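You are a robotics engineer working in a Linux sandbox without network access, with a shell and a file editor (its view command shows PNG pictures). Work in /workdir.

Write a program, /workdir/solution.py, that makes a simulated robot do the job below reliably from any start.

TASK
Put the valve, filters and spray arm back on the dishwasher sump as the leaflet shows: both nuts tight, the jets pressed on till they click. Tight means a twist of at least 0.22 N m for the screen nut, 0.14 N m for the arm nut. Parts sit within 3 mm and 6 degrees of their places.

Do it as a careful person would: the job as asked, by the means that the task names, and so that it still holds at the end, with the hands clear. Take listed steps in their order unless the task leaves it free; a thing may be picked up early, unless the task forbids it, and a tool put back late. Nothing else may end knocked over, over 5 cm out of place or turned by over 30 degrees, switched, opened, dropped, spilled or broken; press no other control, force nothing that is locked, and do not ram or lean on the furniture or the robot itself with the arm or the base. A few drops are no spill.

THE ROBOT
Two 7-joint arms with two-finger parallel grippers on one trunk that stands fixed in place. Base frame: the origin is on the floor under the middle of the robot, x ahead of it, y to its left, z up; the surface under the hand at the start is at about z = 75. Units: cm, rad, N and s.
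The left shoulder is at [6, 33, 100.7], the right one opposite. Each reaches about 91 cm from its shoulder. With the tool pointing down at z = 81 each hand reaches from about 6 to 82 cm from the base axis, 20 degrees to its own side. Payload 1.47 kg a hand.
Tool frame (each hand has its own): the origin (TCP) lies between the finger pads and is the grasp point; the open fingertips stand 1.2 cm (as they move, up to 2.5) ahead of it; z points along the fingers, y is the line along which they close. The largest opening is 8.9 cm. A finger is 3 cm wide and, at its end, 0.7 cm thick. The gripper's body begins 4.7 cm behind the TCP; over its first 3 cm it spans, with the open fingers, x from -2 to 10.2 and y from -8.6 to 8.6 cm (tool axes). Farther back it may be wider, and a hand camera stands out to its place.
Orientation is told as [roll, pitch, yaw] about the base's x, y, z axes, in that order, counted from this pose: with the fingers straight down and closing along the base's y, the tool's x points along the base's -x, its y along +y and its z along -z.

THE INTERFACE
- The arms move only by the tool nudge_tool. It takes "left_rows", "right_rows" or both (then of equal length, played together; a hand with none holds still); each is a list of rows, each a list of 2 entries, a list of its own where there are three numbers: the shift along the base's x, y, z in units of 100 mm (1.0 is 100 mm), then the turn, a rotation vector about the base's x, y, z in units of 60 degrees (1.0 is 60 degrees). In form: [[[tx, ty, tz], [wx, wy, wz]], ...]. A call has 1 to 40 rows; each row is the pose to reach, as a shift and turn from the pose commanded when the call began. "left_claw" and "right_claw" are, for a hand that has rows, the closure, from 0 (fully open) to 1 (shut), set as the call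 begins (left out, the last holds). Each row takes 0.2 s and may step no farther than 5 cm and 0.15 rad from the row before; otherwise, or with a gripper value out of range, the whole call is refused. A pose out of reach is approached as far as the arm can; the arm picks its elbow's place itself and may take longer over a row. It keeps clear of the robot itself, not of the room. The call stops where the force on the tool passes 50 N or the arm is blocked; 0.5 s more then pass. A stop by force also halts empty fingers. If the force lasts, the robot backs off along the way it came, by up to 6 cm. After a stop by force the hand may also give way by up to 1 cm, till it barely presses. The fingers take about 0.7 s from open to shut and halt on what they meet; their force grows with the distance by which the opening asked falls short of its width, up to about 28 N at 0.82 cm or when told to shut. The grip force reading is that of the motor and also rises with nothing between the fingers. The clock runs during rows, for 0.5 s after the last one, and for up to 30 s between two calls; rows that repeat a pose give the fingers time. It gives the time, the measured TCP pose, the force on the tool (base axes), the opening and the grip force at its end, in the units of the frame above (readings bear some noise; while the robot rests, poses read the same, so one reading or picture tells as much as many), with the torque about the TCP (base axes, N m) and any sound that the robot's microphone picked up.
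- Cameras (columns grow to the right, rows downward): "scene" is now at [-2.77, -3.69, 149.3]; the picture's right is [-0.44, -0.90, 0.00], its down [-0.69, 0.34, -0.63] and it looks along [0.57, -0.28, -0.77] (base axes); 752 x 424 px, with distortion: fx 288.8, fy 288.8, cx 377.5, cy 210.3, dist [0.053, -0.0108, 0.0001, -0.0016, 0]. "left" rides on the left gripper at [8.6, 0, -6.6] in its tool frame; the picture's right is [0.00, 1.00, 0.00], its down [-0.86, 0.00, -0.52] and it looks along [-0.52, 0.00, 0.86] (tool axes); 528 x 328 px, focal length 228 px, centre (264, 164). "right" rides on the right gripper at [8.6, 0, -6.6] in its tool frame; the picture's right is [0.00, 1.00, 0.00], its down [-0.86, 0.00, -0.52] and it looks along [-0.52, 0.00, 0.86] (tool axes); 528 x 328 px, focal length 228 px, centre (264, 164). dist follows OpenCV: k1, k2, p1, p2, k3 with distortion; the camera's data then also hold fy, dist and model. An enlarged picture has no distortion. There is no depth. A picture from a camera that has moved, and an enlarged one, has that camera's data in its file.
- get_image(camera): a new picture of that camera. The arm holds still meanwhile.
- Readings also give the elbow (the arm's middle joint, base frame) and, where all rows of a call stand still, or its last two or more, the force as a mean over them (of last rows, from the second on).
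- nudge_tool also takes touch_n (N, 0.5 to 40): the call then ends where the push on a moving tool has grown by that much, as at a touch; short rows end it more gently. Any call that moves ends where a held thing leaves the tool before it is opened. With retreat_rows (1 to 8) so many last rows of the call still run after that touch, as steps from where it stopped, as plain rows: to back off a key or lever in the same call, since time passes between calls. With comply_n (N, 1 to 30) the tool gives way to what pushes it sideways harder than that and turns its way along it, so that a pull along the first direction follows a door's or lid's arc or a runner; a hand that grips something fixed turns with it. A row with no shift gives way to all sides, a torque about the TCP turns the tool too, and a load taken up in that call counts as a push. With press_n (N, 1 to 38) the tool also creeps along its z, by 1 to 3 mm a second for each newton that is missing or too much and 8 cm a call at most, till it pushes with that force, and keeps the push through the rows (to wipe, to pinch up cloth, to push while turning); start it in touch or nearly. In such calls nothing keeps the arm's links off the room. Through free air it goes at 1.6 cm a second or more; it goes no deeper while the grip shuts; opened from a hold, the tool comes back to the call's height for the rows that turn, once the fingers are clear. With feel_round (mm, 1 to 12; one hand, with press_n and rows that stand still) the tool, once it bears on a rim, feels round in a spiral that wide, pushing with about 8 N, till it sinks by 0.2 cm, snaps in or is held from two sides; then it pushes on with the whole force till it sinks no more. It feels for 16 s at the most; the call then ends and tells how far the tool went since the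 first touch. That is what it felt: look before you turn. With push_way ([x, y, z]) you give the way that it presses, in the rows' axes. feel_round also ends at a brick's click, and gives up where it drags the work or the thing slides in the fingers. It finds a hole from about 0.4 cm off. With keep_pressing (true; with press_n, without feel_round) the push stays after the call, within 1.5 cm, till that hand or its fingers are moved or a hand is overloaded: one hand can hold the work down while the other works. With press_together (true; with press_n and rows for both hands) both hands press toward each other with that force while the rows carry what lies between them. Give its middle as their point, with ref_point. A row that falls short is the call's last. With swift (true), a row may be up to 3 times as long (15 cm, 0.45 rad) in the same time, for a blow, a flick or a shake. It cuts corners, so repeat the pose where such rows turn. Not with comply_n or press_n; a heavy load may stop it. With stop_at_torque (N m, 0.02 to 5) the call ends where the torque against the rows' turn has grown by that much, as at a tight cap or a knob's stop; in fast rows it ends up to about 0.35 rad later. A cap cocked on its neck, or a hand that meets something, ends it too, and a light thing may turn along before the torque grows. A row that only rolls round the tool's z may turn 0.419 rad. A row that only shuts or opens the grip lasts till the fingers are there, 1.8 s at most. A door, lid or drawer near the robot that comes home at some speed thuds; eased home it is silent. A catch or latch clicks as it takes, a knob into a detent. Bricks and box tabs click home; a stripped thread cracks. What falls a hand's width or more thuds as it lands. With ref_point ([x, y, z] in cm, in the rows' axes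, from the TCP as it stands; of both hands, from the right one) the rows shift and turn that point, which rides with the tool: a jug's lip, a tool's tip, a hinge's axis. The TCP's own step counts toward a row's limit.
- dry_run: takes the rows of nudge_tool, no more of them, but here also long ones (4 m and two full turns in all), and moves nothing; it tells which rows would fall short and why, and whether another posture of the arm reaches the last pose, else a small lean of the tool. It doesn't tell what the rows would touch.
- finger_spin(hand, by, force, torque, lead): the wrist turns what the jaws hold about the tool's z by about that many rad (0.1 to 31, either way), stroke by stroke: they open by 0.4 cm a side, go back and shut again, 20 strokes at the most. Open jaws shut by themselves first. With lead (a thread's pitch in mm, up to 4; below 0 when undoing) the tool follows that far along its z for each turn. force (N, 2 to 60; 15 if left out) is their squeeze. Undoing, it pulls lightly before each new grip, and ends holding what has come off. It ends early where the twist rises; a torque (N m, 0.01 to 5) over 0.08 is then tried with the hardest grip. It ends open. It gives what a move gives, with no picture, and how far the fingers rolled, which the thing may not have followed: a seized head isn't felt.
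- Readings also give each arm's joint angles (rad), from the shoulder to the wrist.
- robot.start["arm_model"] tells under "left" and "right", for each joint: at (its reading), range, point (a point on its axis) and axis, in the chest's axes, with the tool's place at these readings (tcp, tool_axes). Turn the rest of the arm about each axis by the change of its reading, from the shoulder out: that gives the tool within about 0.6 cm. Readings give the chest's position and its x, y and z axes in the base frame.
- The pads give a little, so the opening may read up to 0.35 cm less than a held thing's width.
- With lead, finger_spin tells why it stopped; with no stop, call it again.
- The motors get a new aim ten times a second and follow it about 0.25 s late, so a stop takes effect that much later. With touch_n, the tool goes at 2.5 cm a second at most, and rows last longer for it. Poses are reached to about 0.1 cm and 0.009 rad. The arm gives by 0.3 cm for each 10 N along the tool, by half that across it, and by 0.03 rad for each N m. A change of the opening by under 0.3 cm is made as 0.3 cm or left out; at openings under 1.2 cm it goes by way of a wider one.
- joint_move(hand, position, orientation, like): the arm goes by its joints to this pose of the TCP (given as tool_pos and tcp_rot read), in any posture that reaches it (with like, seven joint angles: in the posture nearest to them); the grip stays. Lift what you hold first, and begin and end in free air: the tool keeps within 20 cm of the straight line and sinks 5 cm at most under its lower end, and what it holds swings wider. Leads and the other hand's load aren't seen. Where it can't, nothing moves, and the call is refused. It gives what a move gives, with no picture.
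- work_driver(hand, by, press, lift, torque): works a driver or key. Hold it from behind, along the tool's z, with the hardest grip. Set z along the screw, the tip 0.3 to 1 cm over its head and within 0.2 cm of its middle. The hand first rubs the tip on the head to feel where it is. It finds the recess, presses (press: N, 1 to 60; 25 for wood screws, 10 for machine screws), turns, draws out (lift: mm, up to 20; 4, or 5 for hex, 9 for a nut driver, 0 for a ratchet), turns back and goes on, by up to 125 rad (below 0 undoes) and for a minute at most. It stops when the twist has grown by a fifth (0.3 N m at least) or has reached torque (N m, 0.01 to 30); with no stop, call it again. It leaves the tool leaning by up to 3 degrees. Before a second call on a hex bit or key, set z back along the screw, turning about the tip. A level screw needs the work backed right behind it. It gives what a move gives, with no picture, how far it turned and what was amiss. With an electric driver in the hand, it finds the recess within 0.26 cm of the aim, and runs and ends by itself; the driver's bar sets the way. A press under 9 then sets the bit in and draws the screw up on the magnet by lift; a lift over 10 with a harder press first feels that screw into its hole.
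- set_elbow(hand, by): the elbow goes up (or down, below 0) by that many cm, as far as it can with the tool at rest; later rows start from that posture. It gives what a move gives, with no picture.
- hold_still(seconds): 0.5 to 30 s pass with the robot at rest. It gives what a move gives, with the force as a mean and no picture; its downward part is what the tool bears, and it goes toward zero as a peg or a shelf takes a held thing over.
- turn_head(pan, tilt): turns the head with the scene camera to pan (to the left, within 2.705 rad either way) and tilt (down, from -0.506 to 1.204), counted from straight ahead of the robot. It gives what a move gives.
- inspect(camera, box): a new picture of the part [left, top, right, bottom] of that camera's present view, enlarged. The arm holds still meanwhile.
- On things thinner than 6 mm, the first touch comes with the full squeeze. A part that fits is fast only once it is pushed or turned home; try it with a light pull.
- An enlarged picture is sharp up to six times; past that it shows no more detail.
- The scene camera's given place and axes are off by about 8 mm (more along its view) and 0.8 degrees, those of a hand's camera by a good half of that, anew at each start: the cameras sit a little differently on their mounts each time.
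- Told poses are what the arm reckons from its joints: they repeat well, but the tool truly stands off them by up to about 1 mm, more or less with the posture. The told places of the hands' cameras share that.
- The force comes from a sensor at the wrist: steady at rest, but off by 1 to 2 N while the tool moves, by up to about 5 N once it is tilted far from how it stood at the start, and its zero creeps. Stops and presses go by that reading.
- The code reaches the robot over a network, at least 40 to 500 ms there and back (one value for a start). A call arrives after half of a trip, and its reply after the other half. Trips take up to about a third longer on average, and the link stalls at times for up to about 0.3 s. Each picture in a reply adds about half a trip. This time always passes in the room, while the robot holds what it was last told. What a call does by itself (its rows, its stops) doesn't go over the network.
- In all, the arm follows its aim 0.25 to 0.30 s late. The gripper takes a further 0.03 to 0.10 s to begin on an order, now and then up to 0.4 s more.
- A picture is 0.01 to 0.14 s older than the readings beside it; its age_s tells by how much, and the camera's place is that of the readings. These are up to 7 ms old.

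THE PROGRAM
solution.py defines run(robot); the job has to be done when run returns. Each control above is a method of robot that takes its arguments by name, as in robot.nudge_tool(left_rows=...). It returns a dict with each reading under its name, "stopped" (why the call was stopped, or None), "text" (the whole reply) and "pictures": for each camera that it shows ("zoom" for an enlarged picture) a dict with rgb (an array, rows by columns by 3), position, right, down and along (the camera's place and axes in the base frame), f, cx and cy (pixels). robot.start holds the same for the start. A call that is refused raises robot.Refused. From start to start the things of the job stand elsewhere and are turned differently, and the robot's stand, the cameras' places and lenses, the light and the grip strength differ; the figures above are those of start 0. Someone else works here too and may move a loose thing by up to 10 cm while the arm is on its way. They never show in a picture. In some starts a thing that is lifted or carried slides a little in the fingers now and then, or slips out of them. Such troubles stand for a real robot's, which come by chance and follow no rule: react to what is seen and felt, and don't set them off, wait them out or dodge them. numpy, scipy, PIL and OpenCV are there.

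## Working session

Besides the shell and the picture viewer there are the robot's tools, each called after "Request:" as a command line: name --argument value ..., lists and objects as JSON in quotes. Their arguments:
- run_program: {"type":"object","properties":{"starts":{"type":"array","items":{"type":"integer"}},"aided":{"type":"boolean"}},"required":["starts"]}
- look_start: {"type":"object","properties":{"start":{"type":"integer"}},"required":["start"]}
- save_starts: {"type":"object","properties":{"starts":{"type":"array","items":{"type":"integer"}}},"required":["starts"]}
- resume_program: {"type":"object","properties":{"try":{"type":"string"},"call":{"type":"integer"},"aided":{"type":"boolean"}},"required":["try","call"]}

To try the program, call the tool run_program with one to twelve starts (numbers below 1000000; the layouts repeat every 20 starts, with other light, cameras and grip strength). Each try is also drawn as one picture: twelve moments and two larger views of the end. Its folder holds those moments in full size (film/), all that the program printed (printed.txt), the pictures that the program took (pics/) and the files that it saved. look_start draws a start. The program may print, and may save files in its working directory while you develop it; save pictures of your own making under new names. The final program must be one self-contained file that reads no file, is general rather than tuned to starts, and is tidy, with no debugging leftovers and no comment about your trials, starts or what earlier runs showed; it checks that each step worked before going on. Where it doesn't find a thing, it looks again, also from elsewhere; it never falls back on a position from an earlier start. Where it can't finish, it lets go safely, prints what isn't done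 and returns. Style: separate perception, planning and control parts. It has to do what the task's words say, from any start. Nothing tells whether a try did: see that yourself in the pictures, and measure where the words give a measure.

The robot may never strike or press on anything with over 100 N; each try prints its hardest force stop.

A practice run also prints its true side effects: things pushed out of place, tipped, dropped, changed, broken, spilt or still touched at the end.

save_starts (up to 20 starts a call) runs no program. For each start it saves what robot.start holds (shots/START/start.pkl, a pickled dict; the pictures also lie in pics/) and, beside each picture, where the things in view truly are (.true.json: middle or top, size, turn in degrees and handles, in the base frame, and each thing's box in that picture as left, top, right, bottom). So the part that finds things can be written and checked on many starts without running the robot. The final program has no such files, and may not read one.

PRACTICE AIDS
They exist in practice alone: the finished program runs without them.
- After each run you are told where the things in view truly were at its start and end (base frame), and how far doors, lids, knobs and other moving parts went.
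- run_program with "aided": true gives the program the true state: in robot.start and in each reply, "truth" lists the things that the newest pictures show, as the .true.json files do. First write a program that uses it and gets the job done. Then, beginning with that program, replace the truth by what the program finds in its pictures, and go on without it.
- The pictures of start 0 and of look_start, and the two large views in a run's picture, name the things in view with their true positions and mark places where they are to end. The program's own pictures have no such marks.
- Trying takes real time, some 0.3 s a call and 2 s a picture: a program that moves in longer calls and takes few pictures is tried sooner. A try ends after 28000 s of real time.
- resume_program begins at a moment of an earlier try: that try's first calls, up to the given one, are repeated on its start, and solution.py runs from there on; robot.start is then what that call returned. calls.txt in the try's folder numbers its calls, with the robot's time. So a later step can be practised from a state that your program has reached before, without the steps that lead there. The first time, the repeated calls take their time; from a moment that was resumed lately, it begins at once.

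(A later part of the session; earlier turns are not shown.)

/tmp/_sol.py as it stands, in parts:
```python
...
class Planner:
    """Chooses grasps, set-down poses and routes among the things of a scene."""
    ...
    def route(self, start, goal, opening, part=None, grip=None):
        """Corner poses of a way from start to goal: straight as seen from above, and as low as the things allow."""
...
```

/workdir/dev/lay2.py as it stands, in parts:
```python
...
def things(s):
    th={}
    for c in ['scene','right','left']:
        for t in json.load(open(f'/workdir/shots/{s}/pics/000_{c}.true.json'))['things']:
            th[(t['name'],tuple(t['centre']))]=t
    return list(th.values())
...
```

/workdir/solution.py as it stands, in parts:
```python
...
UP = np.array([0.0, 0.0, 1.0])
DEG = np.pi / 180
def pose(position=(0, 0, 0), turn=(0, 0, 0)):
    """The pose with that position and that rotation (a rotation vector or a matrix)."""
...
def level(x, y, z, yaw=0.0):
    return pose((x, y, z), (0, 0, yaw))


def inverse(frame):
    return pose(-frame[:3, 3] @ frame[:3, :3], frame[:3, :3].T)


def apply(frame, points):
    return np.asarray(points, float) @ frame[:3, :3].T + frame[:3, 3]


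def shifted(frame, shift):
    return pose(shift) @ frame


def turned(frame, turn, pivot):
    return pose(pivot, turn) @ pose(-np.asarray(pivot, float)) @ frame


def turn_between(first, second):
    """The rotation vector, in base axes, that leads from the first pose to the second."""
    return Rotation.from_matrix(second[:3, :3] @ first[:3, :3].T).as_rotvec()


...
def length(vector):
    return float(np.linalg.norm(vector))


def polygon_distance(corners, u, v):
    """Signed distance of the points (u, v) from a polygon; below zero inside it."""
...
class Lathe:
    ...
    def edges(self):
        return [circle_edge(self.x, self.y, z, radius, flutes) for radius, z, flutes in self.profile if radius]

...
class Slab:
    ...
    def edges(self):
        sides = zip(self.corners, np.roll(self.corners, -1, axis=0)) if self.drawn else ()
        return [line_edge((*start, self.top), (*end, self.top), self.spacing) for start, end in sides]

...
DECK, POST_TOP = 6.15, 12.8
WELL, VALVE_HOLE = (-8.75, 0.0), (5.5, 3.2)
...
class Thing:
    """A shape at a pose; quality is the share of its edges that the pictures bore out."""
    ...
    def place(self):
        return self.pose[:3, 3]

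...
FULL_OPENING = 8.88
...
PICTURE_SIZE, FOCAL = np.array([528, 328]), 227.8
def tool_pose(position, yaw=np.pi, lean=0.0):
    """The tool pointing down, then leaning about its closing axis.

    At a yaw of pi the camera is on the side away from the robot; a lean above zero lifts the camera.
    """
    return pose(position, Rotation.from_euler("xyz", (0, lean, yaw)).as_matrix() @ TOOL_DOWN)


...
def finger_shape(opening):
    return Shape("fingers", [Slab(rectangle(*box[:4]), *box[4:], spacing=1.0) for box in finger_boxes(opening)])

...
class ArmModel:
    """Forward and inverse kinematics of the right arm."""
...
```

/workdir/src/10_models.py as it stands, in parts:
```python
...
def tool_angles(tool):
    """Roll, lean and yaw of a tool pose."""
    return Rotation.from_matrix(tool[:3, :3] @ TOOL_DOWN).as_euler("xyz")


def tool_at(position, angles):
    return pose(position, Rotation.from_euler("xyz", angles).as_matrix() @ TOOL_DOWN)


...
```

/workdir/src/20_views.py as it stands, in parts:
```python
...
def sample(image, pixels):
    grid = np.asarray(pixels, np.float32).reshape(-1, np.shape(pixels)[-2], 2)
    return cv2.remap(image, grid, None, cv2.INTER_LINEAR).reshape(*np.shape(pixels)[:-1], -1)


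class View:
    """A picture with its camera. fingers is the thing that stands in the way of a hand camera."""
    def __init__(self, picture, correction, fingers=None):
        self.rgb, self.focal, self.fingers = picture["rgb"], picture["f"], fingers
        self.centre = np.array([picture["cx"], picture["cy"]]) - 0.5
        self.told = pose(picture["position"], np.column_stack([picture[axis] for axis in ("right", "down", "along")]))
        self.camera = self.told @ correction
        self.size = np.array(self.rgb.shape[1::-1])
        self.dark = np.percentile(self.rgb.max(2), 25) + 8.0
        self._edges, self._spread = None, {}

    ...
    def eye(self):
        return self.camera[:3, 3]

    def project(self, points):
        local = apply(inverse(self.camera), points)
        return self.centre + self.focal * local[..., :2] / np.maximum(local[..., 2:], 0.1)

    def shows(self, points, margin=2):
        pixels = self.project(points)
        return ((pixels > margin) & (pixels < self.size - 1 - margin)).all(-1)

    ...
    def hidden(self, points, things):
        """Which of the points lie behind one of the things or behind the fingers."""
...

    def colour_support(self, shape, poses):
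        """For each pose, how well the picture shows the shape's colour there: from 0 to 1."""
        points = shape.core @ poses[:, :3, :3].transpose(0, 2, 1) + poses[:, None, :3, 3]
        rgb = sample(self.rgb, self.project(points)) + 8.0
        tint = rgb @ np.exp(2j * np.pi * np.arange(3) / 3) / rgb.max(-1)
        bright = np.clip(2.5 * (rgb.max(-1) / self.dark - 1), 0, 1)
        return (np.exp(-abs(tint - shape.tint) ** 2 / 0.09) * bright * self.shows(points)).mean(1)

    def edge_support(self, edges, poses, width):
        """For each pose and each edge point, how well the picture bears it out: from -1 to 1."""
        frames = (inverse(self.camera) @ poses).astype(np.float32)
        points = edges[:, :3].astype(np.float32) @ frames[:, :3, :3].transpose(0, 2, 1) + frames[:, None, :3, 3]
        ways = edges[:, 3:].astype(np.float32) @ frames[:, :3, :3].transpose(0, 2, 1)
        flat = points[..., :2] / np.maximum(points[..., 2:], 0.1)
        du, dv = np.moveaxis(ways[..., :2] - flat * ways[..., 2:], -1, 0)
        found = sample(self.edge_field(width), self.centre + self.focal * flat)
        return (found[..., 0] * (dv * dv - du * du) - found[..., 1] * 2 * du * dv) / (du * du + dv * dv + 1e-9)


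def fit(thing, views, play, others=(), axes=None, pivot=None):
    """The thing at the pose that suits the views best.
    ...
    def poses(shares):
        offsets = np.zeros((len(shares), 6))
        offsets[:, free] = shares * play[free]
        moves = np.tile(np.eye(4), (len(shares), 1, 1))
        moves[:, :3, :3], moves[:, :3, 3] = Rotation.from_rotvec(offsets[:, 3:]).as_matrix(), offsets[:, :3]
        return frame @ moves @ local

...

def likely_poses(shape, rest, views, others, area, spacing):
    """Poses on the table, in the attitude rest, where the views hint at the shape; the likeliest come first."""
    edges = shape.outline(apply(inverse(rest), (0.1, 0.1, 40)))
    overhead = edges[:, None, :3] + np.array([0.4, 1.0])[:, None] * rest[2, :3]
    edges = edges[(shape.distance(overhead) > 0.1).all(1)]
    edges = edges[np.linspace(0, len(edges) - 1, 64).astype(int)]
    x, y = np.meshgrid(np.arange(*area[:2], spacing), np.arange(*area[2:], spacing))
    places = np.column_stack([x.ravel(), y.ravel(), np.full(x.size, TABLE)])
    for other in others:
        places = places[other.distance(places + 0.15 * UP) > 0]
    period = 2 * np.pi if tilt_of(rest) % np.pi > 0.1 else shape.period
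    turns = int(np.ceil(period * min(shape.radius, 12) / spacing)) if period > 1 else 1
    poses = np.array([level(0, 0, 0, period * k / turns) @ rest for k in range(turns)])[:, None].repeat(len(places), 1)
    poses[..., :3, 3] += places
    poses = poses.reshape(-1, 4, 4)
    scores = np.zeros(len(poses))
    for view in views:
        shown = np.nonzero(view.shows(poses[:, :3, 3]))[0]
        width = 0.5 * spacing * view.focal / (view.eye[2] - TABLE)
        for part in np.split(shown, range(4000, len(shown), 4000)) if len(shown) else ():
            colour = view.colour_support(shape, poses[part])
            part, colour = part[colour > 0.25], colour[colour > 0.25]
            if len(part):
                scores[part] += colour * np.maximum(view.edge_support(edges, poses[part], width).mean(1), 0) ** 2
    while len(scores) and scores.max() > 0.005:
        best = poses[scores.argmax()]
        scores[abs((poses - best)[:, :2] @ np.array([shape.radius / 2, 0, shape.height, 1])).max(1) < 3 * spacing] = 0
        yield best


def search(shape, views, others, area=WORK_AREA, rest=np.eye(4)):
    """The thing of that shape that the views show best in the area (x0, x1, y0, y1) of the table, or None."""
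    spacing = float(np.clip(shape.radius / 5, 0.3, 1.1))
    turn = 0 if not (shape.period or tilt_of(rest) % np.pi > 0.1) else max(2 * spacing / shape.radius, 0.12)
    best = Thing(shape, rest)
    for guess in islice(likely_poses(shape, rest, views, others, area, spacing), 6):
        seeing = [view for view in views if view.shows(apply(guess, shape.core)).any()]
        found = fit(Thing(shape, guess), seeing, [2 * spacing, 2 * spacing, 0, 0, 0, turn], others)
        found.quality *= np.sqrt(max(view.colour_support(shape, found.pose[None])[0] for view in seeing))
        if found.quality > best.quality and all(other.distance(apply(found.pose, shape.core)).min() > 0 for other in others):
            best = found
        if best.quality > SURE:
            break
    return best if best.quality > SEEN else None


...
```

```bash
cd /workdir && python3 - <<'E'
p='src/20_views.py'; s=open(p).read()
old=s[s.index('    def colour_support('):s.index('    def edge_support(')]
s=s.replace(old,'''    def colour_support(self, shape, points):
        """For each point, how well the picture shows the shape's colour there: from 0 to 1."""
        rgb = sample(self.rgb, self.project(points)) + 8.0
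        tint = rgb @ np.exp(2j * np.pi * np.arange(3) / 3) / rgb.max(-1)
        bright = np.clip(2.5 * (rgb.max(-1) / self.dark - 1), 0, 1)
        return np.exp(-abs(tint - shape.tint) ** 2 / 0.09) * bright * self.shows(points)

''')
s=s.replace('''        self.dark = np.percentile(self.rgb.max(2), 25) + 8.0
''','''        self.dark = np.percentile(self.rgb.max(2), 25) + 8.0 if self.focal < 1.2 * FOCAL else 16.0
''')
s=s.replace('''def likely_poses(''','''def recognise(thing, views, play, others, **frame):
    """As fit, but the quality also takes in whether the thing has its colour."""
    found = fit(thing, views, play, others, **frame)
    core = apply(found.pose, thing.shape.core)
    shown = [(view, core[view.shows(core) & ~view.hidden(core, others)]) for view in views]
    colours = [view.colour_support(thing.shape, points).mean() for view, points in shown if len(points) > 2]
    return replace(found, quality=found.quality * np.sqrt(max(colours, default=1.0)))


def likely_poses(''')
s=s.replace('''            colour = view.colour_support(shape, poses[part])
''','''            core = shape.core @ poses[part, :3, :3].transpose(0, 2, 1) + poses[part, None, :3, 3]
            colour = view.colour_support(shape, core).mean(1)
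''')
s=s.replace('''                scores[part] += colour * np.maximum(view.edge_support(edges, poses[part], width).mean(1), 0) ** 2
''','''                scores[part] += colour * np.maximum(view.edge_support(edges, poses[part], width).mean(1), 0) ** 3
''').replace('scores.max() > 0.005','scores.max() > 0.0005')
old=s[s.index("        found = fit(Thing(shape, guess)"):s.index("        if found.quality > best.quality and")]
s=s.replace(old,'''        found = recognise(Thing(shape, guess), seeing, [2 * spacing, 2 * spacing, 0, 0, 0, turn], others)
        found.quality *= max(view.shows(apply(found.pose, shape.edges[:, :3])).mean() for view in seeing)
''')
s+='''

class Scene:
    """The things found so far, and for each seated part the thing that carries it."""

    def __init__(self):
        self.things, self.carriers, self.decoys, self.standing_places = [], {}, [], []

    def add(self, thing):
        self.things.append(thing)
        self.standing_places.append(thing.place[:2])

    def one(self, shape):
        return next((thing for thing in self.things if thing.shape is shape), None)

    def loose(self, shape):
        return next((thing for thing in self.things if thing.shape is shape and thing not in self.carriers), None)

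    def besides(self, *things):
        return [thing for thing in self.things if thing not in things]

    def move(self, thing, new_pose):
        for rider, carrier in self.carriers.items():
            if carrier is thing:
                self.move(rider, new_pose @ inverse(thing.pose) @ rider.pose)
        thing.pose = new_pose

    def on_table(self, points):
        """Which points lie between the places where things were seen to stand."""
        hull = cv2.convexHull(np.float32(self.standing_places))[:, 0].astype(float)
        return polygon_distance(hull, points[:, 0], points[:, 1]) < 0
'''
open(p,'w').write(s)
E
cat > src/40_control.py <<'E'


# ======================================================================================
# Control: the hand, its camera and its guarded moves
# ======================================================================================

COMPLIANCE = 0.045   # cm that the arm gives sideways for each N


def told_pose(reply, side):
    return tool_at(reply[side + "_tool_pos"], reply[side + "_tcp_rot"])


def between(start, goal, step):
    """Poses from the start to the goal, at most step cm and one row's turn apart."""
    shift, turn = goal[:3, 3] - start[:3, 3], turn_between(start, goal)
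    count = max(1, int(np.ceil(max(length(shift) / step, length(turn) / 0.13))))
    return [shifted(turned(start, turn * k / count, start[:3, 3]), shift * k / count) for k in range(1, count + 1)]


def rows_from(start, poses):
    return [[((goal[:3, 3] - start[:3, 3]) / 10).tolist(), (turn_between(start, goal) / (60 * DEG)).tolist()] for goal in poses]


def park_left_arm(robot):
    start = told_pose(robot.start, "left")
    raised = shifted(start, max(0.0, 112 - start[2, 3]) * UP)
    robot.nudge_tool(left_rows=rows_from(start, between(start, raised, 4) + between(raised, tool_pose((35, 28, 112), 0), 4)))


class Hand:
    """The right hand. pose is where it was measured to be, aim where it was last told to be."""

    def __init__(self, robot):
        self.robot = robot
        self.arm = ArmModel(robot.start)
        self.correction = np.eye(4)
        self._read(robot.start)
        camera = robot.start["pictures"]["right"]
        self.mount = inverse(self.pose) @ View(camera, np.eye(4)).told

    def _read(self, reply, aim=None):
        self.reply = reply
        self.pose = told_pose(reply, "right")
        self.joints = np.array(reply["right_joint angles"])
        self.opening = reply["right_opening"]
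        self.force = np.array(reply["right_ft_force"])
        arrived = aim is not None and not reply.get("stopped") and length(aim[:3, 3] - self.pose[:3, 3]) < 1.5
        self.aim = aim if arrived else self.pose
        return arrived

    def follow(self, poses, opening=None, **options):
        """Play the poses as rows; true if the hand got to the last one."""
        if opening is not None:
            options["right_claw"] = float(np.clip(1 - opening / FULL_OPENING, 0, 1))
        for first in range(0, len(poses), 40):
            part = poses[first:first + 40]
            if not self._read(self.robot.nudge_tool(right_rows=rows_from(self.aim, part), **options), part[-1]):
                return False
        return True

    def through(self, corners, step=3.5, **options):
        legs = zip([self.aim] + corners, corners)
        return self.follow([row for start, goal in legs for row in between(start, goal, step)], **options)

    def shift(self, shift, step=2.0, **options):
        return self.through([shifted(self.aim, shift)], step, **options)

    def settle(self, goal):
        """Go to the goal nearby, and take out what the arm is then off by."""
        self.follow(between(self.aim, goal, 1.0) + [goal] * 2)
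        error = goal[:3, 3] - self.pose[:3, 3]
        if 0.04 < length(error) < 0.5:
            self.follow([shifted(self.aim, 0.8 * error)] * 2)

    def sink(self, height, step=0.5, touch=5.0):
        """Lower the tool to that height, ending at a touch; gives how far above it the tool stays."""
        self.shift((height - self.pose[2, 3]) * UP, step, touch_n=touch)
        return self.pose[2, 3] - height

    def set_opening(self, opening):
        self.follow([self.aim] * 4, opening)

    def swing(self, goal):
        """Go to the goal by the joints, ending with the elbow up."""
        posture = self.arm.posture(goal)
        if posture is None:
            return False
        try:
            reply = self.robot.joint_move(hand="right", position=goal[:3, 3].tolist(), orientation=tool_angles(goal).tolist(),
                                          like=posture.tolist())
        except self.robot.Refused:
            return False
        return self._read(reply, goal)

    def press(self, rest_force, limit):
        """Push down in short steps, giving way sideways, till something snaps home or the force reaches the limit."""
        for _ in range(16):
            if any(sound in self.reply["text"] for sound in ("heard: snap", "heard: click")):
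                return True
            force = self.force - rest_force
            if force[2] > limit:
                break
            step = np.array([*(COMPLIANCE * force[:2]), -0.2])
            self.follow([shifted(self.aim, step / 2)] + [shifted(self.aim, step)] * 2)
        return False

    def screw(self, angle, twist):
        """Turn the nut between the fingers by up to that angle; true if the twist was reached."""
        self._read(self.robot.finger_spin(hand="right", by=angle, force=15, torque=twist, lead=np.copysign(2.0, angle)))
        return "rose to the torque" in str(self.reply["stopped"])

    def look(self, points=None, margin=0.5):
        """A picture; given points, it is enlarged to show them with that many cm around them."""
        if points is None:
            picture = self.robot.get_image(camera="right")["pictures"]["right"]
        else:
            local = apply(inverse(self.pose @ self.mount @ self.correction), np.atleast_2d(points))
            depth = np.maximum(local[:, 2:], 2)
            pixels = PICTURE_SIZE / 2 + FOCAL * local[:, :2] / depth
            low = np.clip((pixels - FOCAL * margin / depth).min(0), 0, PICTURE_SIZE)
            high = np.clip((pixels + FOCAL * margin / depth).max(0), 0, PICTURE_SIZE)
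            size = PICTURE_SIZE * np.clip(((high - low) / PICTURE_SIZE).max(), 1 / 6, 1)
            corner = np.clip((low + high - size) / 2, 0, PICTURE_SIZE - size)
            picture = self.robot.inspect(camera="right", box=np.r_[corner, corner + size].tolist())["pictures"]["zoom"]
        return View(picture, self.correction, Thing(finger_shape(round(self.opening, 1)), self.pose))
E
cat > dev/x12.py <<'E'

SURVEY = [tool_pose(p, y * DEG, l * DEG) for p, y, l in [((56, -32, 116), 270, 0), ((38, -44, 110), 180, 15), ((38, -18, 110), 180, 15), ((58, -32, 110), 180, 20), ((78, -28, 106), 180, 35)]]
def run(robot):
    import types
    H=Hand(robot); park_left_arm(robot); D={'pics':{}}; P=Planner(H.arm,types.SimpleNamespace(things=[]))
    def keep(n,v):
        p=dict(rgb=v.rgb,f=v.focal,cx=v.centre[0]+.5,cy=v.centre[1]+.5,position=v.told[:3,3],right=v.told[:3,0],down=v.told[:3,1],along=v.told[:3,2],tcp=H.pose[:3,3],rpy=tool_angles(H.pose),w=H.opening); D['pics'][n]=p
    def go(g):
        ok=H.through(P.route(H.aim,g,H.opening)); print(ok,H.reply['time_s'],(H.joints-H.arm.posture(g)).round(2),H.reply['stopped'])
    H.shift(max(0,116-H.aim[2,3])*UP,4); print(H.swing(SURVEY[0]))
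    truth={}
    for i,g in enumerate(SURVEY):
        if i: go(g)
        keep(f'sv{i}',H.look())
        if i in(0,3,4):
            for t in robot.get_image(camera='right')['truth']+robot.start['truth']: truth[(t['name'],tuple(t['centre']))]=t
    D['truth']=list(truth.values())
    s=[t for t in D['truth'] if t['name']=='dishwasher sump'][0]['centre']; S=level(s[0]+2.5,s[1]+2.15,75)
    marks=apply(S,[(*WELL,DECK),(0,0,POST_TOP),(*VALVE_HOLE,DECK)])
    for i,(d,y,l) in enumerate([((-2,0,22),180,25),((-2,0,21),290,0),((-2,0,29),180,0),((-2,0,21),70,0),((-2,0,18),180,0)]):
        go(tool_pose(apply(S,d),y*DEG,l*DEG)); keep(f'c{i}',H.look(marks,3))
    pickle.dump(D,open('data.pkl','wb'))
E
cat src/*.py dev/dbg.py dev/x12.py > solution.py
```

```text
(no output)
```

Request:
run_program --starts '[0,1,2,3,4,5,6,7,8,9]' --aided true

```text
start 0: the program ran to its end; ended at 53 s after 25 calls; force stops 0; side effects: none; picture: runs/022_start0/film.png
truly, at the start (base frame, cm): check valve middle [48.3, -29.0, 76.3], turned 135.0 degrees; filter screen middle [94.4, -35.2, 75.9], turned -24.0 degrees; fine filter middle [45.3, -44.7, 77.8], turned -165.0 degrees; coarse filter middle [31.4, -31.6, 78.0], turned -145.0 degrees; thrust ring middle [34.0, -45.8, 75.4], turned -93.0 degrees; spray arm middle [59.7, -20.3, 76.1], turned -178.0 degrees; thrust ring middle [40.1, -20.0, 75.4], turned -177.0 degrees; screen nut middle [39.9, -27.4, 75.9], turned -119.0 degrees; arm nut middle [42.2, -35.6, 76.0], turned 104.0 degrees; spray jet middle [63.8, -49.5, 75.7], turned 20.0 degrees; spray jet middle [32.3, -50.5, 75.7], turned -150.0 degrees; dishwasher leaflet middle [58.9, -65.2, 88.3], turned 179.0 degrees
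truly, at the end (base frame, cm): check valve middle [48.3, -29.0, 76.3], turned 135.0 degrees; filter screen middle [94.4, -35.2, 75.9], turned -24.0 degrees; fine filter middle [45.3, -44.7, 77.8], turned -165.0 degrees; coarse filter middle [31.4, -31.6, 78.0], turned -145.0 degrees; thrust ring middle [34.0, -45.8, 75.4], turned -93.0 degrees; spray arm middle [59.7, -20.3, 76.1], turned -178.0 degrees; thrust ring middle [40.1, -20.0, 75.4], turned -177.0 degrees; screen nut middle [39.9, -27.4, 75.9], turned -119.0 degrees; arm nut middle [42.2, -35.6, 76.0], turned 104.0 degrees; spray jet middle [63.8, -49.5, 75.7], turned 20.0 degrees; spray jet middle [32.3, -50.5, 75.7], turned -150.0 degrees; dishwasher sump middle [67.0, -37.2, 81.4], turned -180.0 degrees; dishwasher leaflet middle [58.9, -65.2, 88.3], turned 179.0 degrees
True
True 15.0 [ 0.05 -0.   -0.04  0.   -0.03 -0.01  0.03] None
True 18.6 [-0.68 -0.11  0.46 -0.    0.38  0.03 -0.35] None
True 22.2 [-0.38 -0.01  0.36 -0.01  0.07  0.01 -0.05] None
True 26.2 [-0.31  0.03  0.4  -0.01 -0.27  0.03  0.15] None
True 29.4 [-0.39  0.02  0.41  0.01 -0.16 -0.01  0.11] None
True 36.4 [-0.47  0.09  0.68 -0.01 -0.38  0.05  0.22] None
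True 41.0 [-0.22  0.02  0.34  0.   -0.17  0.01  0.09] None
True 45.6 [-0.04  0.    0.06  0.   -0.03 -0.    0.01] None
True 52.7 [-0.28  0.03  0.38 -0.   -0.21  0.01  0.12] None

start 1: the program ran to its end; ended at 51 s after 25 calls; force stops 0; side effects: none; picture: runs/022_start1/film.png
truly, at the start (base frame, cm): check valve middle [40.1, -16.3, 76.3], turned 35.0 degrees; filter screen middle [93.0, -28.8, 75.9], turned 8.0 degrees; fine filter middle [50.0, -33.6, 77.8], turned -179.0 degrees; coarse filter middle [38.2, -26.9, 78.0], turned -86.0 degrees; thrust ring middle [45.2, -26.5, 75.4], turned 143.0 degrees; spray arm middle [67.7, -12.7, 76.1], turned -179.0 degrees; thrust ring middle [39.6, -42.2, 75.4], turned -122.0 degrees; screen nut middle [45.5, -54.4, 75.9], turned 135.0 degrees; arm nut middle [34.2, -10.7, 76.0], turned -85.0 degrees; spray jet middle [51.5, -22.0, 75.7], turned 126.0 degrees; spray jet middle [47.7, -8.1, 75.7], turned 162.0 degrees; dishwasher leaflet middle [75.1, -50.2, 88.3], turned -174.0 degrees; dishwasher sump middle [67.0, -27.2, 81.4], turned -180.0 degrees
truly, at the end (base frame, cm): check valve middle [40.1, -16.3, 76.3], turned 35.0 degrees; filter screen middle [93.0, -28.8, 75.9], turned 8.0 degrees; fine filter middle [50.0, -33.6, 77.8], turned -179.0 degrees; coarse filter middle [38.2, -26.9, 78.0], turned -86.0 degrees; thrust ring middle [45.2, -26.5, 75.4], turned 143.0 degrees; spray arm middle [67.7, -12.7, 76.1], turned -179.0 degrees; thrust ring middle [39.6, -42.2, 75.4], turned -122.0 degrees; screen nut middle [45.5, -54.4, 75.9], turned 135.0 degrees; arm nut middle [34.2, -10.7, 76.0], turned -85.0 degrees; spray jet middle [51.5, -22.0, 75.7], turned 126.0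 degrees; spray jet middle [47.7, -8.1, 75.7], turned 162.0 degrees; dishwasher sump middle [67.0, -27.2, 81.4], turned -180.0 degrees; dishwasher leaflet middle [75.1, -50.2, 88.3], turned -174.0 degrees
True
True 15.0 [ 0.06 -0.   -0.04  0.   -0.03 -0.    0.03] None
True 18.4 [-0.68 -0.11  0.46 -0.01  0.38  0.03 -0.35] None
True 22.0 [-0.38 -0.01  0.35 -0.    0.07  0.   -0.05] None
True 25.7 [-0.32  0.03  0.41 -0.01 -0.27  0.03  0.15] None
True 28.6 [-0.4   0.02  0.42 -0.   -0.18  0.01  0.12] None
True 35.4 [-0.48  0.1   0.71 -0.02 -0.41  0.06  0.23] None
True 39.9 [-0.22  0.02  0.37 -0.   -0.19  0.01  0.09] None
True 44.4 [-0.06  0.    0.08  0.   -0.04 -0.    0.03] None
True 51.2 [-0.29  0.04  0.41 -0.01 -0.24  0.02  0.13] None

start 2: the program ran to its end; ended at 62 s after 25 calls; force stops 0; side effects: none; picture: runs/022_start2/film.png
truly, at the start (base frame, cm): check valve middle [41.0, -11.5, 76.3], turned -171.0 degrees; filter screen middle [90.7, -34.4, 75.9], turned -75.0 degrees; fine filter middle [32.4, -16.2, 77.8], turned 88.0 degrees; coarse filter middle [33.7, -37.7, 78.0], turned 103.0 degrees; thrust ring middle [34.7, -24.5, 75.4], turned 163.0 degrees; spray arm middle [67.0, -17.0, 76.1], turned 180.0 degrees; thrust ring middle [43.1, -19.7, 75.4], turned 138.0 degrees; screen nut middle [50.2, -36.1, 75.9], turned 12.0 degrees; arm nut middle [41.3, -26.5, 76.0], turned 101.0 degrees; spray jet middle [49.7, -23.4, 75.7], turned -82.0 degrees; spray jet middle [49.3, -15.5, 75.7], turned 120.0 degrees; dishwasher sump middle [67.0, -32.2, 81.4], turned -180.0 degrees
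truly, at the end (base frame, cm): check valve middle [41.0, -11.5, 76.3], turned -171.0 degrees; filter screen middle [90.7, -34.4, 75.9], turned -75.0 degrees; fine filter middle [32.4, -16.2, 77.8], turned 88.0 degrees; coarse filter middle [33.7, -37.7, 78.0], turned 103.0 degrees; thrust ring middle [34.7, -24.5, 75.4], turned 163.0 degrees; spray arm middle [67.0, -17.0, 76.1], turned 180.0 degrees; thrust ring middle [43.1, -19.7, 75.4], turned 138.0 degrees; screen nut middle [50.2, -36.1, 75.9], turned 12.0 degrees; arm nut middle [41.3, -26.5, 76.0], turned 101.0 degrees; spray jet middle [49.7, -23.4, 75.7], turned -82.0 degrees; spray jet middle [49.3, -15.5, 75.7], turned 120.0 degrees; dishwasher sump middle [67.0, -32.2, 81.4], turned -180.0 degrees; dishwasher leaflet middle [79.6, -60.7, 88.3], turned 173.0 degrees
True
True 17.3 [ 0.03 -0.   -0.02  0.   -0.02 -0.    0.02] None
True 21.8 [-0.67 -0.11  0.46 -0.01  0.38  0.03 -0.35] None
True 26.2 [-0.38 -0.01  0.35 -0.    0.07  0.   -0.05] None
True 31.1 [-0.31  0.03  0.4  -0.01 -0.27  0.03  0.15] None
True 35.4 [-0.39  0.02  0.42 -0.   -0.16  0.01  0.11] None
True 43.0 [-0.48  0.09  0.69 -0.01 -0.39  0.05  0.22] None
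True 48.4 [-0.23  0.01  0.35  0.01 -0.18  0.    0.09] None
True 53.7 [-0.05  0.01  0.07 -0.01 -0.04  0.01  0.02] None
True 61.5 [-0.29  0.03  0.39 -0.01 -0.22  0.02  0.13] None

start 3: the program ran to its end; ended at 52 s after 25 calls; force stops 0; side effects: none; picture: runs/022_start3/film.png
truly, at the start (base frame, cm): check valve middle [42.4, -13.9, 76.3], turned 37.0 degrees; filter screen middle [87.6, -28.5, 75.9], turned -5.0 degrees; fine filter middle [43.2, -46.1, 77.8], turned -159.0 degrees; coarse filter middle [28.2, -35.8, 78.0], turned 25.0 degrees; thrust ring middle [28.2, -28.1, 75.4], turned -36.0 degrees; spray arm middle [62.0, -17.0, 76.1], turned 180.0 degrees; thrust ring middle [29.4, -17.3, 75.4], turned -74.0 degrees; screen nut middle [42.6, -31.2, 75.9], turned -33.0 degrees; arm nut middle [36.5, -21.3, 76.0], turned -49.0 degrees; spray jet middle [39.4, -38.4, 75.7], turned 112.0 degrees; spray jet middle [34.4, -31.8, 75.7], turned 62.0 degrees; dishwasher leaflet middle [71.4, -61.1, 88.3], turned -175.0 degrees; dishwasher sump middle [62.0, -32.2, 81.4], turned -180.0 degrees
truly, at the end (base frame, cm): check valve middle [42.4, -13.9, 76.3], turned 37.0 degrees; filter screen middle [87.6, -28.5, 75.9], turned -5.0 degrees; fine filter middle [43.2, -46.1, 77.8], turned -159.0 degrees; coarse filter middle [28.2, -35.8, 78.0], turned 25.0 degrees; thrust ring middle [28.2, -28.1, 75.4], turned -36.0 degrees; spray arm middle [62.0, -17.0, 76.1], turned 180.0 degrees; thrust ring middle [29.4, -17.3, 75.4], turned -74.0 degrees; screen nut middle [42.6, -31.2, 75.9], turned -33.0 degrees; arm nut middle [36.5, -21.3, 76.0], turned -49.0 degrees; spray jet middle [39.4, -38.4, 75.7], turned 112.0 degrees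; spray jet middle [34.4, -31.8, 75.7], turned 62.0 degrees; dishwasher sump middle [62.0, -32.2, 81.4], turned -180.0 degrees; dishwasher leaflet middle [71.4, -61.1, 88.3], turned -175.0 degrees
True
True 15.5 [ 0.03 -0.   -0.02  0.   -0.02 -0.    0.01] None
True 19.0 [-0.68 -0.11  0.46 -0.    0.38  0.02 -0.35] None
True 22.4 [-0.38 -0.01  0.36 -0.01  0.07  0.01 -0.05] None
True 26.0 [-0.31  0.03  0.39 -0.02 -0.27  0.03  0.16] None
True 29.1 [-0.41  0.    0.42  0.   -0.05 -0.    0.03] None
True 35.9 [-0.49  0.05  0.59 -0.01 -0.22  0.02  0.15] None
True 40.4 [-0.27  0.01  0.33  0.   -0.1  -0.    0.06] None
True 44.8 [-0.11  0.    0.13 -0.   -0.04  0.    0.03] None
True 51.6 [-0.3   0.02  0.35 -0.   -0.14  0.01  0.09] None

start 4: the program ran to its end; ended at 53 s after 25 calls; force stops 0; side effects: none; picture: runs/022_start4/film.png
truly, at the start (base frame, cm): check valve middle [31.0, -39.9, 76.3], turned 35.0 degrees; filter screen middle [93.3, -32.1, 75.9], turned 32.0 degrees; fine filter middle [48.5, -36.9, 77.8], turned -167.0 degrees; coarse filter middle [39.1, -30.9, 78.0], turned 106.0 degrees; thrust ring middle [50.7, -23.6, 75.4], turned 99.0 degrees; spray arm middle [62.8, -10.7, 76.1], turned -175.0 degrees; thrust ring middle [31.7, -9.2, 75.4], turned 165.0 degrees; screen nut middle [37.8, -40.2, 75.9], turned -95.0 degrees; arm nut middle [38.2, -19.8, 76.0], turned -57.0 degrees; spray jet middle [40.6, -50.8, 75.7], turned -73.0 degrees; spray jet middle [31.6, -23.3, 75.7], turned -124.0 degrees; dishwasher sump middle [67.0, -27.2, 81.4], turned -180.0 degrees
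truly, at the end (base frame, cm): check valve middle [31.0, -39.9, 76.3], turned 35.0 degrees; filter screen middle [93.3, -32.1, 75.9], turned 32.0 degrees; fine filter middle [48.5, -36.9, 77.8], turned -167.0 degrees; coarse filter middle [39.1, -30.9, 78.0], turned 106.0 degrees; thrust ring middle [50.7, -23.6, 75.4], turned 99.0 degrees; spray arm middle [62.8, -10.7, 76.1], turned -175.0 degrees; thrust ring middle [31.7, -9.2, 75.4], turned 165.0 degrees; screen nut middle [37.8, -40.2, 75.9], turned -95.0 degrees; arm nut middle [38.2, -19.8, 76.0], turned -57.0 degrees; spray jet middle [40.6, -50.8, 75.7], turned -73.0 degrees; spray jet middle [31.6, -23.3, 75.7], turned -124.0 degrees; dishwasher sump middle [67.0, -27.2, 81.4], turned -180.0 degrees; dishwasher leaflet middle [76.8, -56.8, 88.3], turned -177.0 degrees
True
True 15.6 [ 0.06  0.   -0.04 -0.   -0.03  0.    0.03] None
True 19.1 [-0.67 -0.11  0.45 -0.01  0.38  0.03 -0.35] None
True 22.7 [-0.38 -0.01  0.35 -0.    0.07  0.   -0.05] None
True 26.5 [-0.31  0.03  0.4  -0.02 -0.27  0.03  0.15] None
True 29.4 [-0.4   0.02  0.42 -0.   -0.17  0.01  0.12] None
True 36.4 [-0.48  0.1   0.7  -0.01 -0.41  0.05  0.22] None
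True 40.9 [-0.22  0.02  0.36  0.   -0.19  0.01  0.1 ] None
True 45.5 [-0.05  0.01  0.08 -0.01 -0.04  0.01  0.02] None
True 52.4 [-0.29  0.03  0.4  -0.01 -0.23  0.02  0.13] None

start 5: the program ran to its end; ended at 57 s after 25 calls; force stops 0; side effects: none; picture: runs/022_start5/film.png
truly, at the start (base frame, cm): check valve middle [37.5, -18.4, 76.3], turned -58.0 degrees; filter screen middle [84.4, -32.8, 75.9], turned -84.0 degrees; fine filter middle [44.4, -27.7, 77.8], turned 112.0 degrees; coarse filter middle [33.9, -24.4, 78.0], turned 159.0 degrees; thrust ring middle [36.4, -36.2, 75.4], turned -120.0 degrees; spray arm middle [66.6, -15.4, 76.1], turned -177.0 degrees; thrust ring middle [23.2, -10.5, 75.4], turned -38.0 degrees; screen nut middle [38.8, -54.2, 75.9], turned 24.0 degrees; arm nut middle [50.2, -46.8, 76.0], turned -95.0 degrees; spray jet middle [39.9, -13.1, 75.7], turned -92.0 degrees; spray jet middle [45.8, -19.1, 75.7], turned -43.0 degrees; dishwasher leaflet middle [68.0, -61.9, 88.3], turned 178.0 degrees; dishwasher sump middle [62.0, -32.2, 81.4], turned -180.0 degrees
truly, at the end (base frame, cm): check valve middle [37.5, -18.4, 76.3], turned -58.0 degrees; filter screen middle [84.4, -32.8, 75.9], turned -84.0 degrees; fine filter middle [44.4, -27.7, 77.8], turned 112.0 degrees; coarse filter middle [33.9, -24.4, 78.0], turned 159.0 degrees; thrust ring middle [36.4, -36.2, 75.4], turned -120.0 degrees; spray arm middle [66.6, -15.4, 76.1], turned -177.0 degrees; thrust ring middle [23.2, -10.5, 75.4], turned -38.0 degrees; screen nut middle [38.8, -54.2, 75.9], turned 24.0 degrees; arm nut middle [50.2, -46.8, 76.0], turned -95.0 degrees; spray jet middle [39.9, -13.1, 75.7], turned -92.0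 degrees; spray jet middle [45.8, -19.1, 75.7], turned -43.0 degrees; dishwasher sump middle [62.0, -32.2, 81.4], turned -180.0 degrees; dishwasher leaflet middle [68.0, -61.9, 88.3], turned 178.0 degrees
True
True 15.7 [ 0.05 -0.   -0.04 -0.   -0.03 -0.    0.03] None
True 19.6 [-0.68 -0.11  0.46 -0.01  0.39  0.03 -0.35] None
True 23.4 [-0.39 -0.01  0.36 -0.01  0.07  0.01 -0.05] None
True 27.8 [-0.31  0.03  0.4  -0.01 -0.27  0.03  0.15] None
True 31.7 [-0.41  0.    0.42 -0.   -0.05  0.    0.03] None
True 39.0 [-0.5   0.06  0.6  -0.   -0.23  0.02  0.15] None
True 43.8 [-0.27  0.01  0.33 -0.   -0.1   0.    0.06] None
True 48.7 [-0.07  0.    0.08 -0.   -0.03  0.    0.02] None
True 56.0 [-0.3   0.02  0.35 -0.   -0.14  0.    0.09] None

start 6: the program ran to its end; ended at 52 s after 25 calls; force stops 0; side effects: none; picture: runs/022_start6/film.png
truly, at the start (base frame, cm): check valve middle [34.9, -13.6, 76.3], turned 28.0 degrees; filter screen middle [92.9, -32.8, 75.9], turned -79.0 degrees; fine filter middle [49.1, -34.2, 77.8], turned -172.0 degrees; coarse filter middle [34.0, -41.8, 78.0], turned 157.0 degrees; thrust ring middle [50.1, -27.4, 75.4], turned -1.0 degrees; spray arm middle [65.2, -11.9, 76.1], turned 180.0 degrees; thrust ring middle [32.9, -26.0, 75.4], turned -49.0 degrees; screen nut middle [43.4, -25.4, 75.9], turned 26.0 degrees; arm nut middle [45.1, -17.6, 76.0], turned 115.0 degrees; spray jet middle [83.1, -7.4, 75.7], turned -163.0 degrees; spray jet middle [45.7, -48.7, 75.7], turned 111.0 degrees; dishwasher leaflet middle [70.1, -58.5, 88.3], turned -177.0 degrees; dishwasher sump middle [67.0, -27.2, 81.4], turned -180.0 degrees
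truly, at the end (base frame, cm): check valve middle [34.9, -13.6, 76.3], turned 28.0 degrees; filter screen middle [92.9, -32.8, 75.9], turned -79.0 degrees; fine filter middle [49.1, -34.2, 77.8], turned -172.0 degrees; coarse filter middle [34.0, -41.8, 78.0], turned 157.0 degrees; thrust ring middle [50.1, -27.4, 75.4], turned -1.0 degrees; spray arm middle [65.2, -11.9, 76.1], turned 180.0 degrees; thrust ring middle [32.9, -26.0, 75.4], turned -49.0 degrees; screen nut middle [43.4, -25.4, 75.9], turned 26.0 degrees; arm nut middle [45.1, -17.6, 76.0], turned 115.0 degrees; spray jet middle [83.1, -7.4, 75.7], turned -163.0 degrees; spray jet middle [45.7, -48.7, 75.7], turned 111.0 degrees; dishwasher sump middle [67.0, -27.2, 81.4], turned -180.0 degrees; dishwasher leaflet middle [70.1, -58.5, 88.3], turned -177.0 degrees
True
True 15.9 [ 0.05 -0.   -0.04 -0.   -0.03 -0.    0.03] None
True 19.4 [-0.68 -0.11  0.46 -0.01  0.39  0.03 -0.35] None
True 22.9 [-0.39 -0.01  0.36 -0.01  0.06  0.01 -0.05] None
True 26.6 [-0.31  0.03  0.4  -0.01 -0.27  0.02  0.15] None
True 29.5 [-0.39  0.02  0.42 -0.   -0.18  0.02  0.12] None
True 36.4 [-0.48  0.1   0.7  -0.02 -0.4   0.06  0.22] None
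True 40.9 [-0.22  0.02  0.36 -0.   -0.19  0.01  0.1 ] None
True 45.4 [-0.06  0.01  0.08 -0.01 -0.04  0.01  0.02] None
True 52.2 [-0.29  0.03  0.4  -0.01 -0.23  0.02  0.13] None

start 7: the program ran to its end; ended at 50 s after 25 calls; force stops 0; side effects: none; picture: runs/022_start7/film.png
truly, at the start (base frame, cm): check valve middle [41.8, -15.5, 76.3], turned 119.0 degrees; filter screen middle [85.8, -31.8, 75.9], turned 96.0 degrees; fine filter middle [40.7, -49.2, 77.8], turned 15.0 degrees; coarse filter middle [26.5, -39.9, 78.0], turned 107.0 degrees; thrust ring middle [33.9, -27.1, 75.4], turned 93.0 degrees; spray arm middle [61.1, -17.8, 76.1], turned -179.0 degrees; thrust ring middle [27.0, -15.8, 75.4], turned 160.0 degrees; screen nut middle [42.8, -35.6, 75.9], turned 22.0 degrees; arm nut middle [34.1, -16.2, 76.0], turned 85.0 degrees; spray jet middle [31.5, -21.4, 75.7], turned 36.0 degrees; spray jet middle [35.6, -42.8, 75.7], turned -76.0 degrees; dishwasher leaflet middle [73.9, -61.7, 88.3], turned -159.0 degrees; dishwasher sump middle [62.0, -32.2, 81.4], turned -180.0 degrees
truly, at the end (base frame, cm): check valve middle [41.8, -15.5, 76.3], turned 119.0 degrees; filter screen middle [85.8, -31.8, 75.9], turned 96.0 degrees; fine filter middle [40.7, -49.2, 77.8], turned 15.0 degrees; coarse filter middle [26.5, -39.9, 78.0], turned 107.0 degrees; thrust ring middle [33.9, -27.1, 75.4], turned 93.0 degrees; spray arm middle [61.1, -17.8, 76.1], turned -179.0 degrees; thrust ring middle [27.0, -15.8, 75.4], turned 160.0 degrees; screen nut middle [42.8, -35.6, 75.9], turned 22.0 degrees; arm nut middle [34.1, -16.2, 76.0], turned 85.0 degrees; spray jet middle [31.5, -21.4, 75.7], turned 36.0 degrees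; spray jet middle [35.6, -42.8, 75.7], turned -76.0 degrees; dishwasher sump middle [62.0, -32.2, 81.4], turned -180.0 degrees; dishwasher leaflet middle [73.9, -61.7, 88.3], turned -159.0 degrees
True
True 14.6 [ 0.06 -0.   -0.05  0.   -0.03 -0.    0.03] None
True 17.9 [-0.66 -0.11  0.45 -0.    0.38  0.03 -0.35] None
True 21.3 [-0.4  -0.01  0.37 -0.    0.07  0.   -0.06] None
True 24.7 [-0.28  0.02  0.36 -0.01 -0.25  0.02  0.15] None
True 27.8 [-0.37  0.    0.38 -0.   -0.04  0.01  0.03] None
True 34.5 [-0.49  0.05  0.58 -0.01 -0.22  0.02  0.14] None
True 38.9 [-0.26  0.01  0.32  0.01 -0.1  -0.    0.07] None
True 43.2 [-0.11  0.    0.13 -0.   -0.05  0.    0.04] None
True 50.0 [-0.3   0.02  0.35  0.   -0.14  0.    0.1 ] None

start 8: the program ran to its end; ended at 54 s after 25 calls; force stops 0; side effects: none; picture: runs/022_start8/film.png
truly, at the start (base frame, cm): check valve middle [39.8, -26.0, 76.3], turned -10.0 degrees; filter screen middle [88.5, -33.3, 75.9], turned 35.0 degrees; fine filter middle [35.2, -51.2, 77.8], turned 75.0 degrees; coarse filter middle [43.6, -35.7, 78.0], turned 110.0 degrees; thrust ring middle [25.7, -16.6, 75.4], turned 99.0 degrees; spray arm middle [60.7, -16.6, 76.1], turned 176.0 degrees; thrust ring middle [37.6, -18.5, 75.4], turned -108.0 degrees; screen nut middle [30.7, -23.4, 75.9], turned 180.0 degrees; arm nut middle [28.8, -32.1, 76.0], turned -167.0 degrees; spray jet middle [36.2, -34.2, 75.7], turned -97.0 degrees; spray jet middle [36.8, -42.3, 75.7], turned 49.0 degrees; dishwasher sump middle [62.0, -32.2, 81.4], turned -180.0 degrees; dishwasher leaflet middle [63.1, -61.0, 88.3], turned 166.0 degrees
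truly, at the end (base frame, cm): check valve middle [39.8, -26.0, 76.3], turned -10.0 degrees; filter screen middle [88.5, -33.3, 75.9], turned 35.0 degrees; fine filter middle [35.2, -51.2, 77.8], turned 75.0 degrees; coarse filter middle [43.6, -35.7, 78.0], turned 110.0 degrees; thrust ring middle [25.7, -16.6, 75.4], turned 99.0 degrees; spray arm middle [60.7, -16.6, 76.1], turned 176.0 degrees; thrust ring middle [37.6, -18.5, 75.4], turned -108.0 degrees; screen nut middle [30.7, -23.4, 75.9], turned 180.0 degrees; arm nut middle [28.8, -32.1, 76.0], turned -167.0 degrees; spray jet middle [36.2, -34.2, 75.7], turned -97.0 degrees; spray jet middle [36.8, -42.3, 75.7], turned 49.0 degrees; dishwasher sump middle [62.0, -32.2, 81.4], turned -180.0 degrees; dishwasher leaflet middle [63.1, -61.0, 88.3], turned 166.0 degrees
True
True 15.7 [ 0.06 -0.   -0.04  0.   -0.03 -0.    0.03] None
True 19.3 [-0.67 -0.1   0.45 -0.01  0.38  0.03 -0.35] None
True 22.9 [-0.38 -0.01  0.35  0.    0.07 -0.   -0.05] None
True 26.9 [-0.31  0.03  0.4  -0.01 -0.27  0.03  0.15] None
True 30.4 [-0.42  0.    0.42  0.   -0.04 -0.    0.03] None
True 37.4 [-0.5   0.06  0.6  -0.01 -0.23  0.02  0.15] None
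True 42.0 [-0.27  0.01  0.33  0.01 -0.1  -0.    0.07] None
True 46.6 [-0.07  0.    0.08 -0.   -0.02  0.    0.01] None
True 53.8 [-0.3   0.02  0.34 -0.   -0.14  0.01  0.09] None

start 9: the program ran to its end; ended at 53 s after 25 calls; force stops 0; side effects: none; picture: runs/022_start9/film.png
truly, at the start (base frame, cm): check valve middle [41.8, -10.9, 76.3], turned 41.0 degrees; filter screen middle [91.7, -28.2, 75.9], turned -87.0 degrees; fine filter middle [50.0, -36.3, 77.8], turned 168.0 degrees; coarse filter middle [46.0, -56.1, 78.0], turned 140.0 degrees; thrust ring middle [46.5, -19.5, 75.4], turned 35.0 degrees; spray arm middle [67.4, -10.1, 76.1], turned 177.0 degrees; thrust ring middle [49.5, -27.0, 75.4], turned -167.0 degrees; screen nut middle [36.5, -22.0, 75.9], turned -133.0 degrees; arm nut middle [35.7, -44.5, 76.0], turned 109.0 degrees; spray jet middle [40.6, -15.6, 75.7], turned -165.0 degrees; spray jet middle [37.6, -9.8, 75.7], turned -4.0 degrees; dishwasher sump middle [67.0, -27.2, 81.4], turned -180.0 degrees
truly, at the end (base frame, cm): check valve middle [41.8, -10.9, 76.3], turned 41.0 degrees; filter screen middle [91.7, -28.2, 75.9], turned -87.0 degrees; fine filter middle [50.0, -36.3, 77.8], turned 168.0 degrees; coarse filter middle [46.0, -56.1, 78.0], turned 140.0 degrees; thrust ring middle [46.5, -19.5, 75.4], turned 35.0 degrees; spray arm middle [67.4, -10.1, 76.1], turned 177.0 degrees; thrust ring middle [49.5, -27.0, 75.4], turned -167.0 degrees; screen nut middle [36.5, -22.0, 75.9], turned -133.0 degrees; arm nut middle [35.7, -44.5, 76.0], turned 109.0 degrees; spray jet middle [40.6, -15.6, 75.7], turned -165.0 degrees; spray jet middle [37.6, -9.8, 75.7], turned -4.0 degrees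; dishwasher sump middle [67.0, -27.2, 81.4], turned -180.0 degrees; dishwasher leaflet middle [78.7, -54.4, 88.3], turned 179.0 degrees
True
True 15.5 [-0.04 -0.    0.03  0.    0.03 -0.   -0.03] None
True 19.1 [-0.79 -0.15  0.52 -0.01  0.46  0.05 -0.42] None
True 22.6 [-0.52 -0.01  0.48 -0.    0.1   0.   -0.07] None
True 26.4 [-0.4   0.05  0.52 -0.02 -0.35  0.05  0.2 ] None
True 29.4 [-0.5   0.03  0.54 -0.   -0.24  0.02  0.16] None
True 36.4 [-0.54  0.14  0.82 -0.02 -0.49  0.09  0.27] None
True 40.9 [-0.3   0.04  0.5  -0.   -0.27  0.02  0.14] None
True 45.5 [-0.14  0.01  0.2  -0.01 -0.1   0.01  0.06] None
True 52.4 [-0.36  0.05  0.5  -0.01 -0.3   0.03  0.17] None
```

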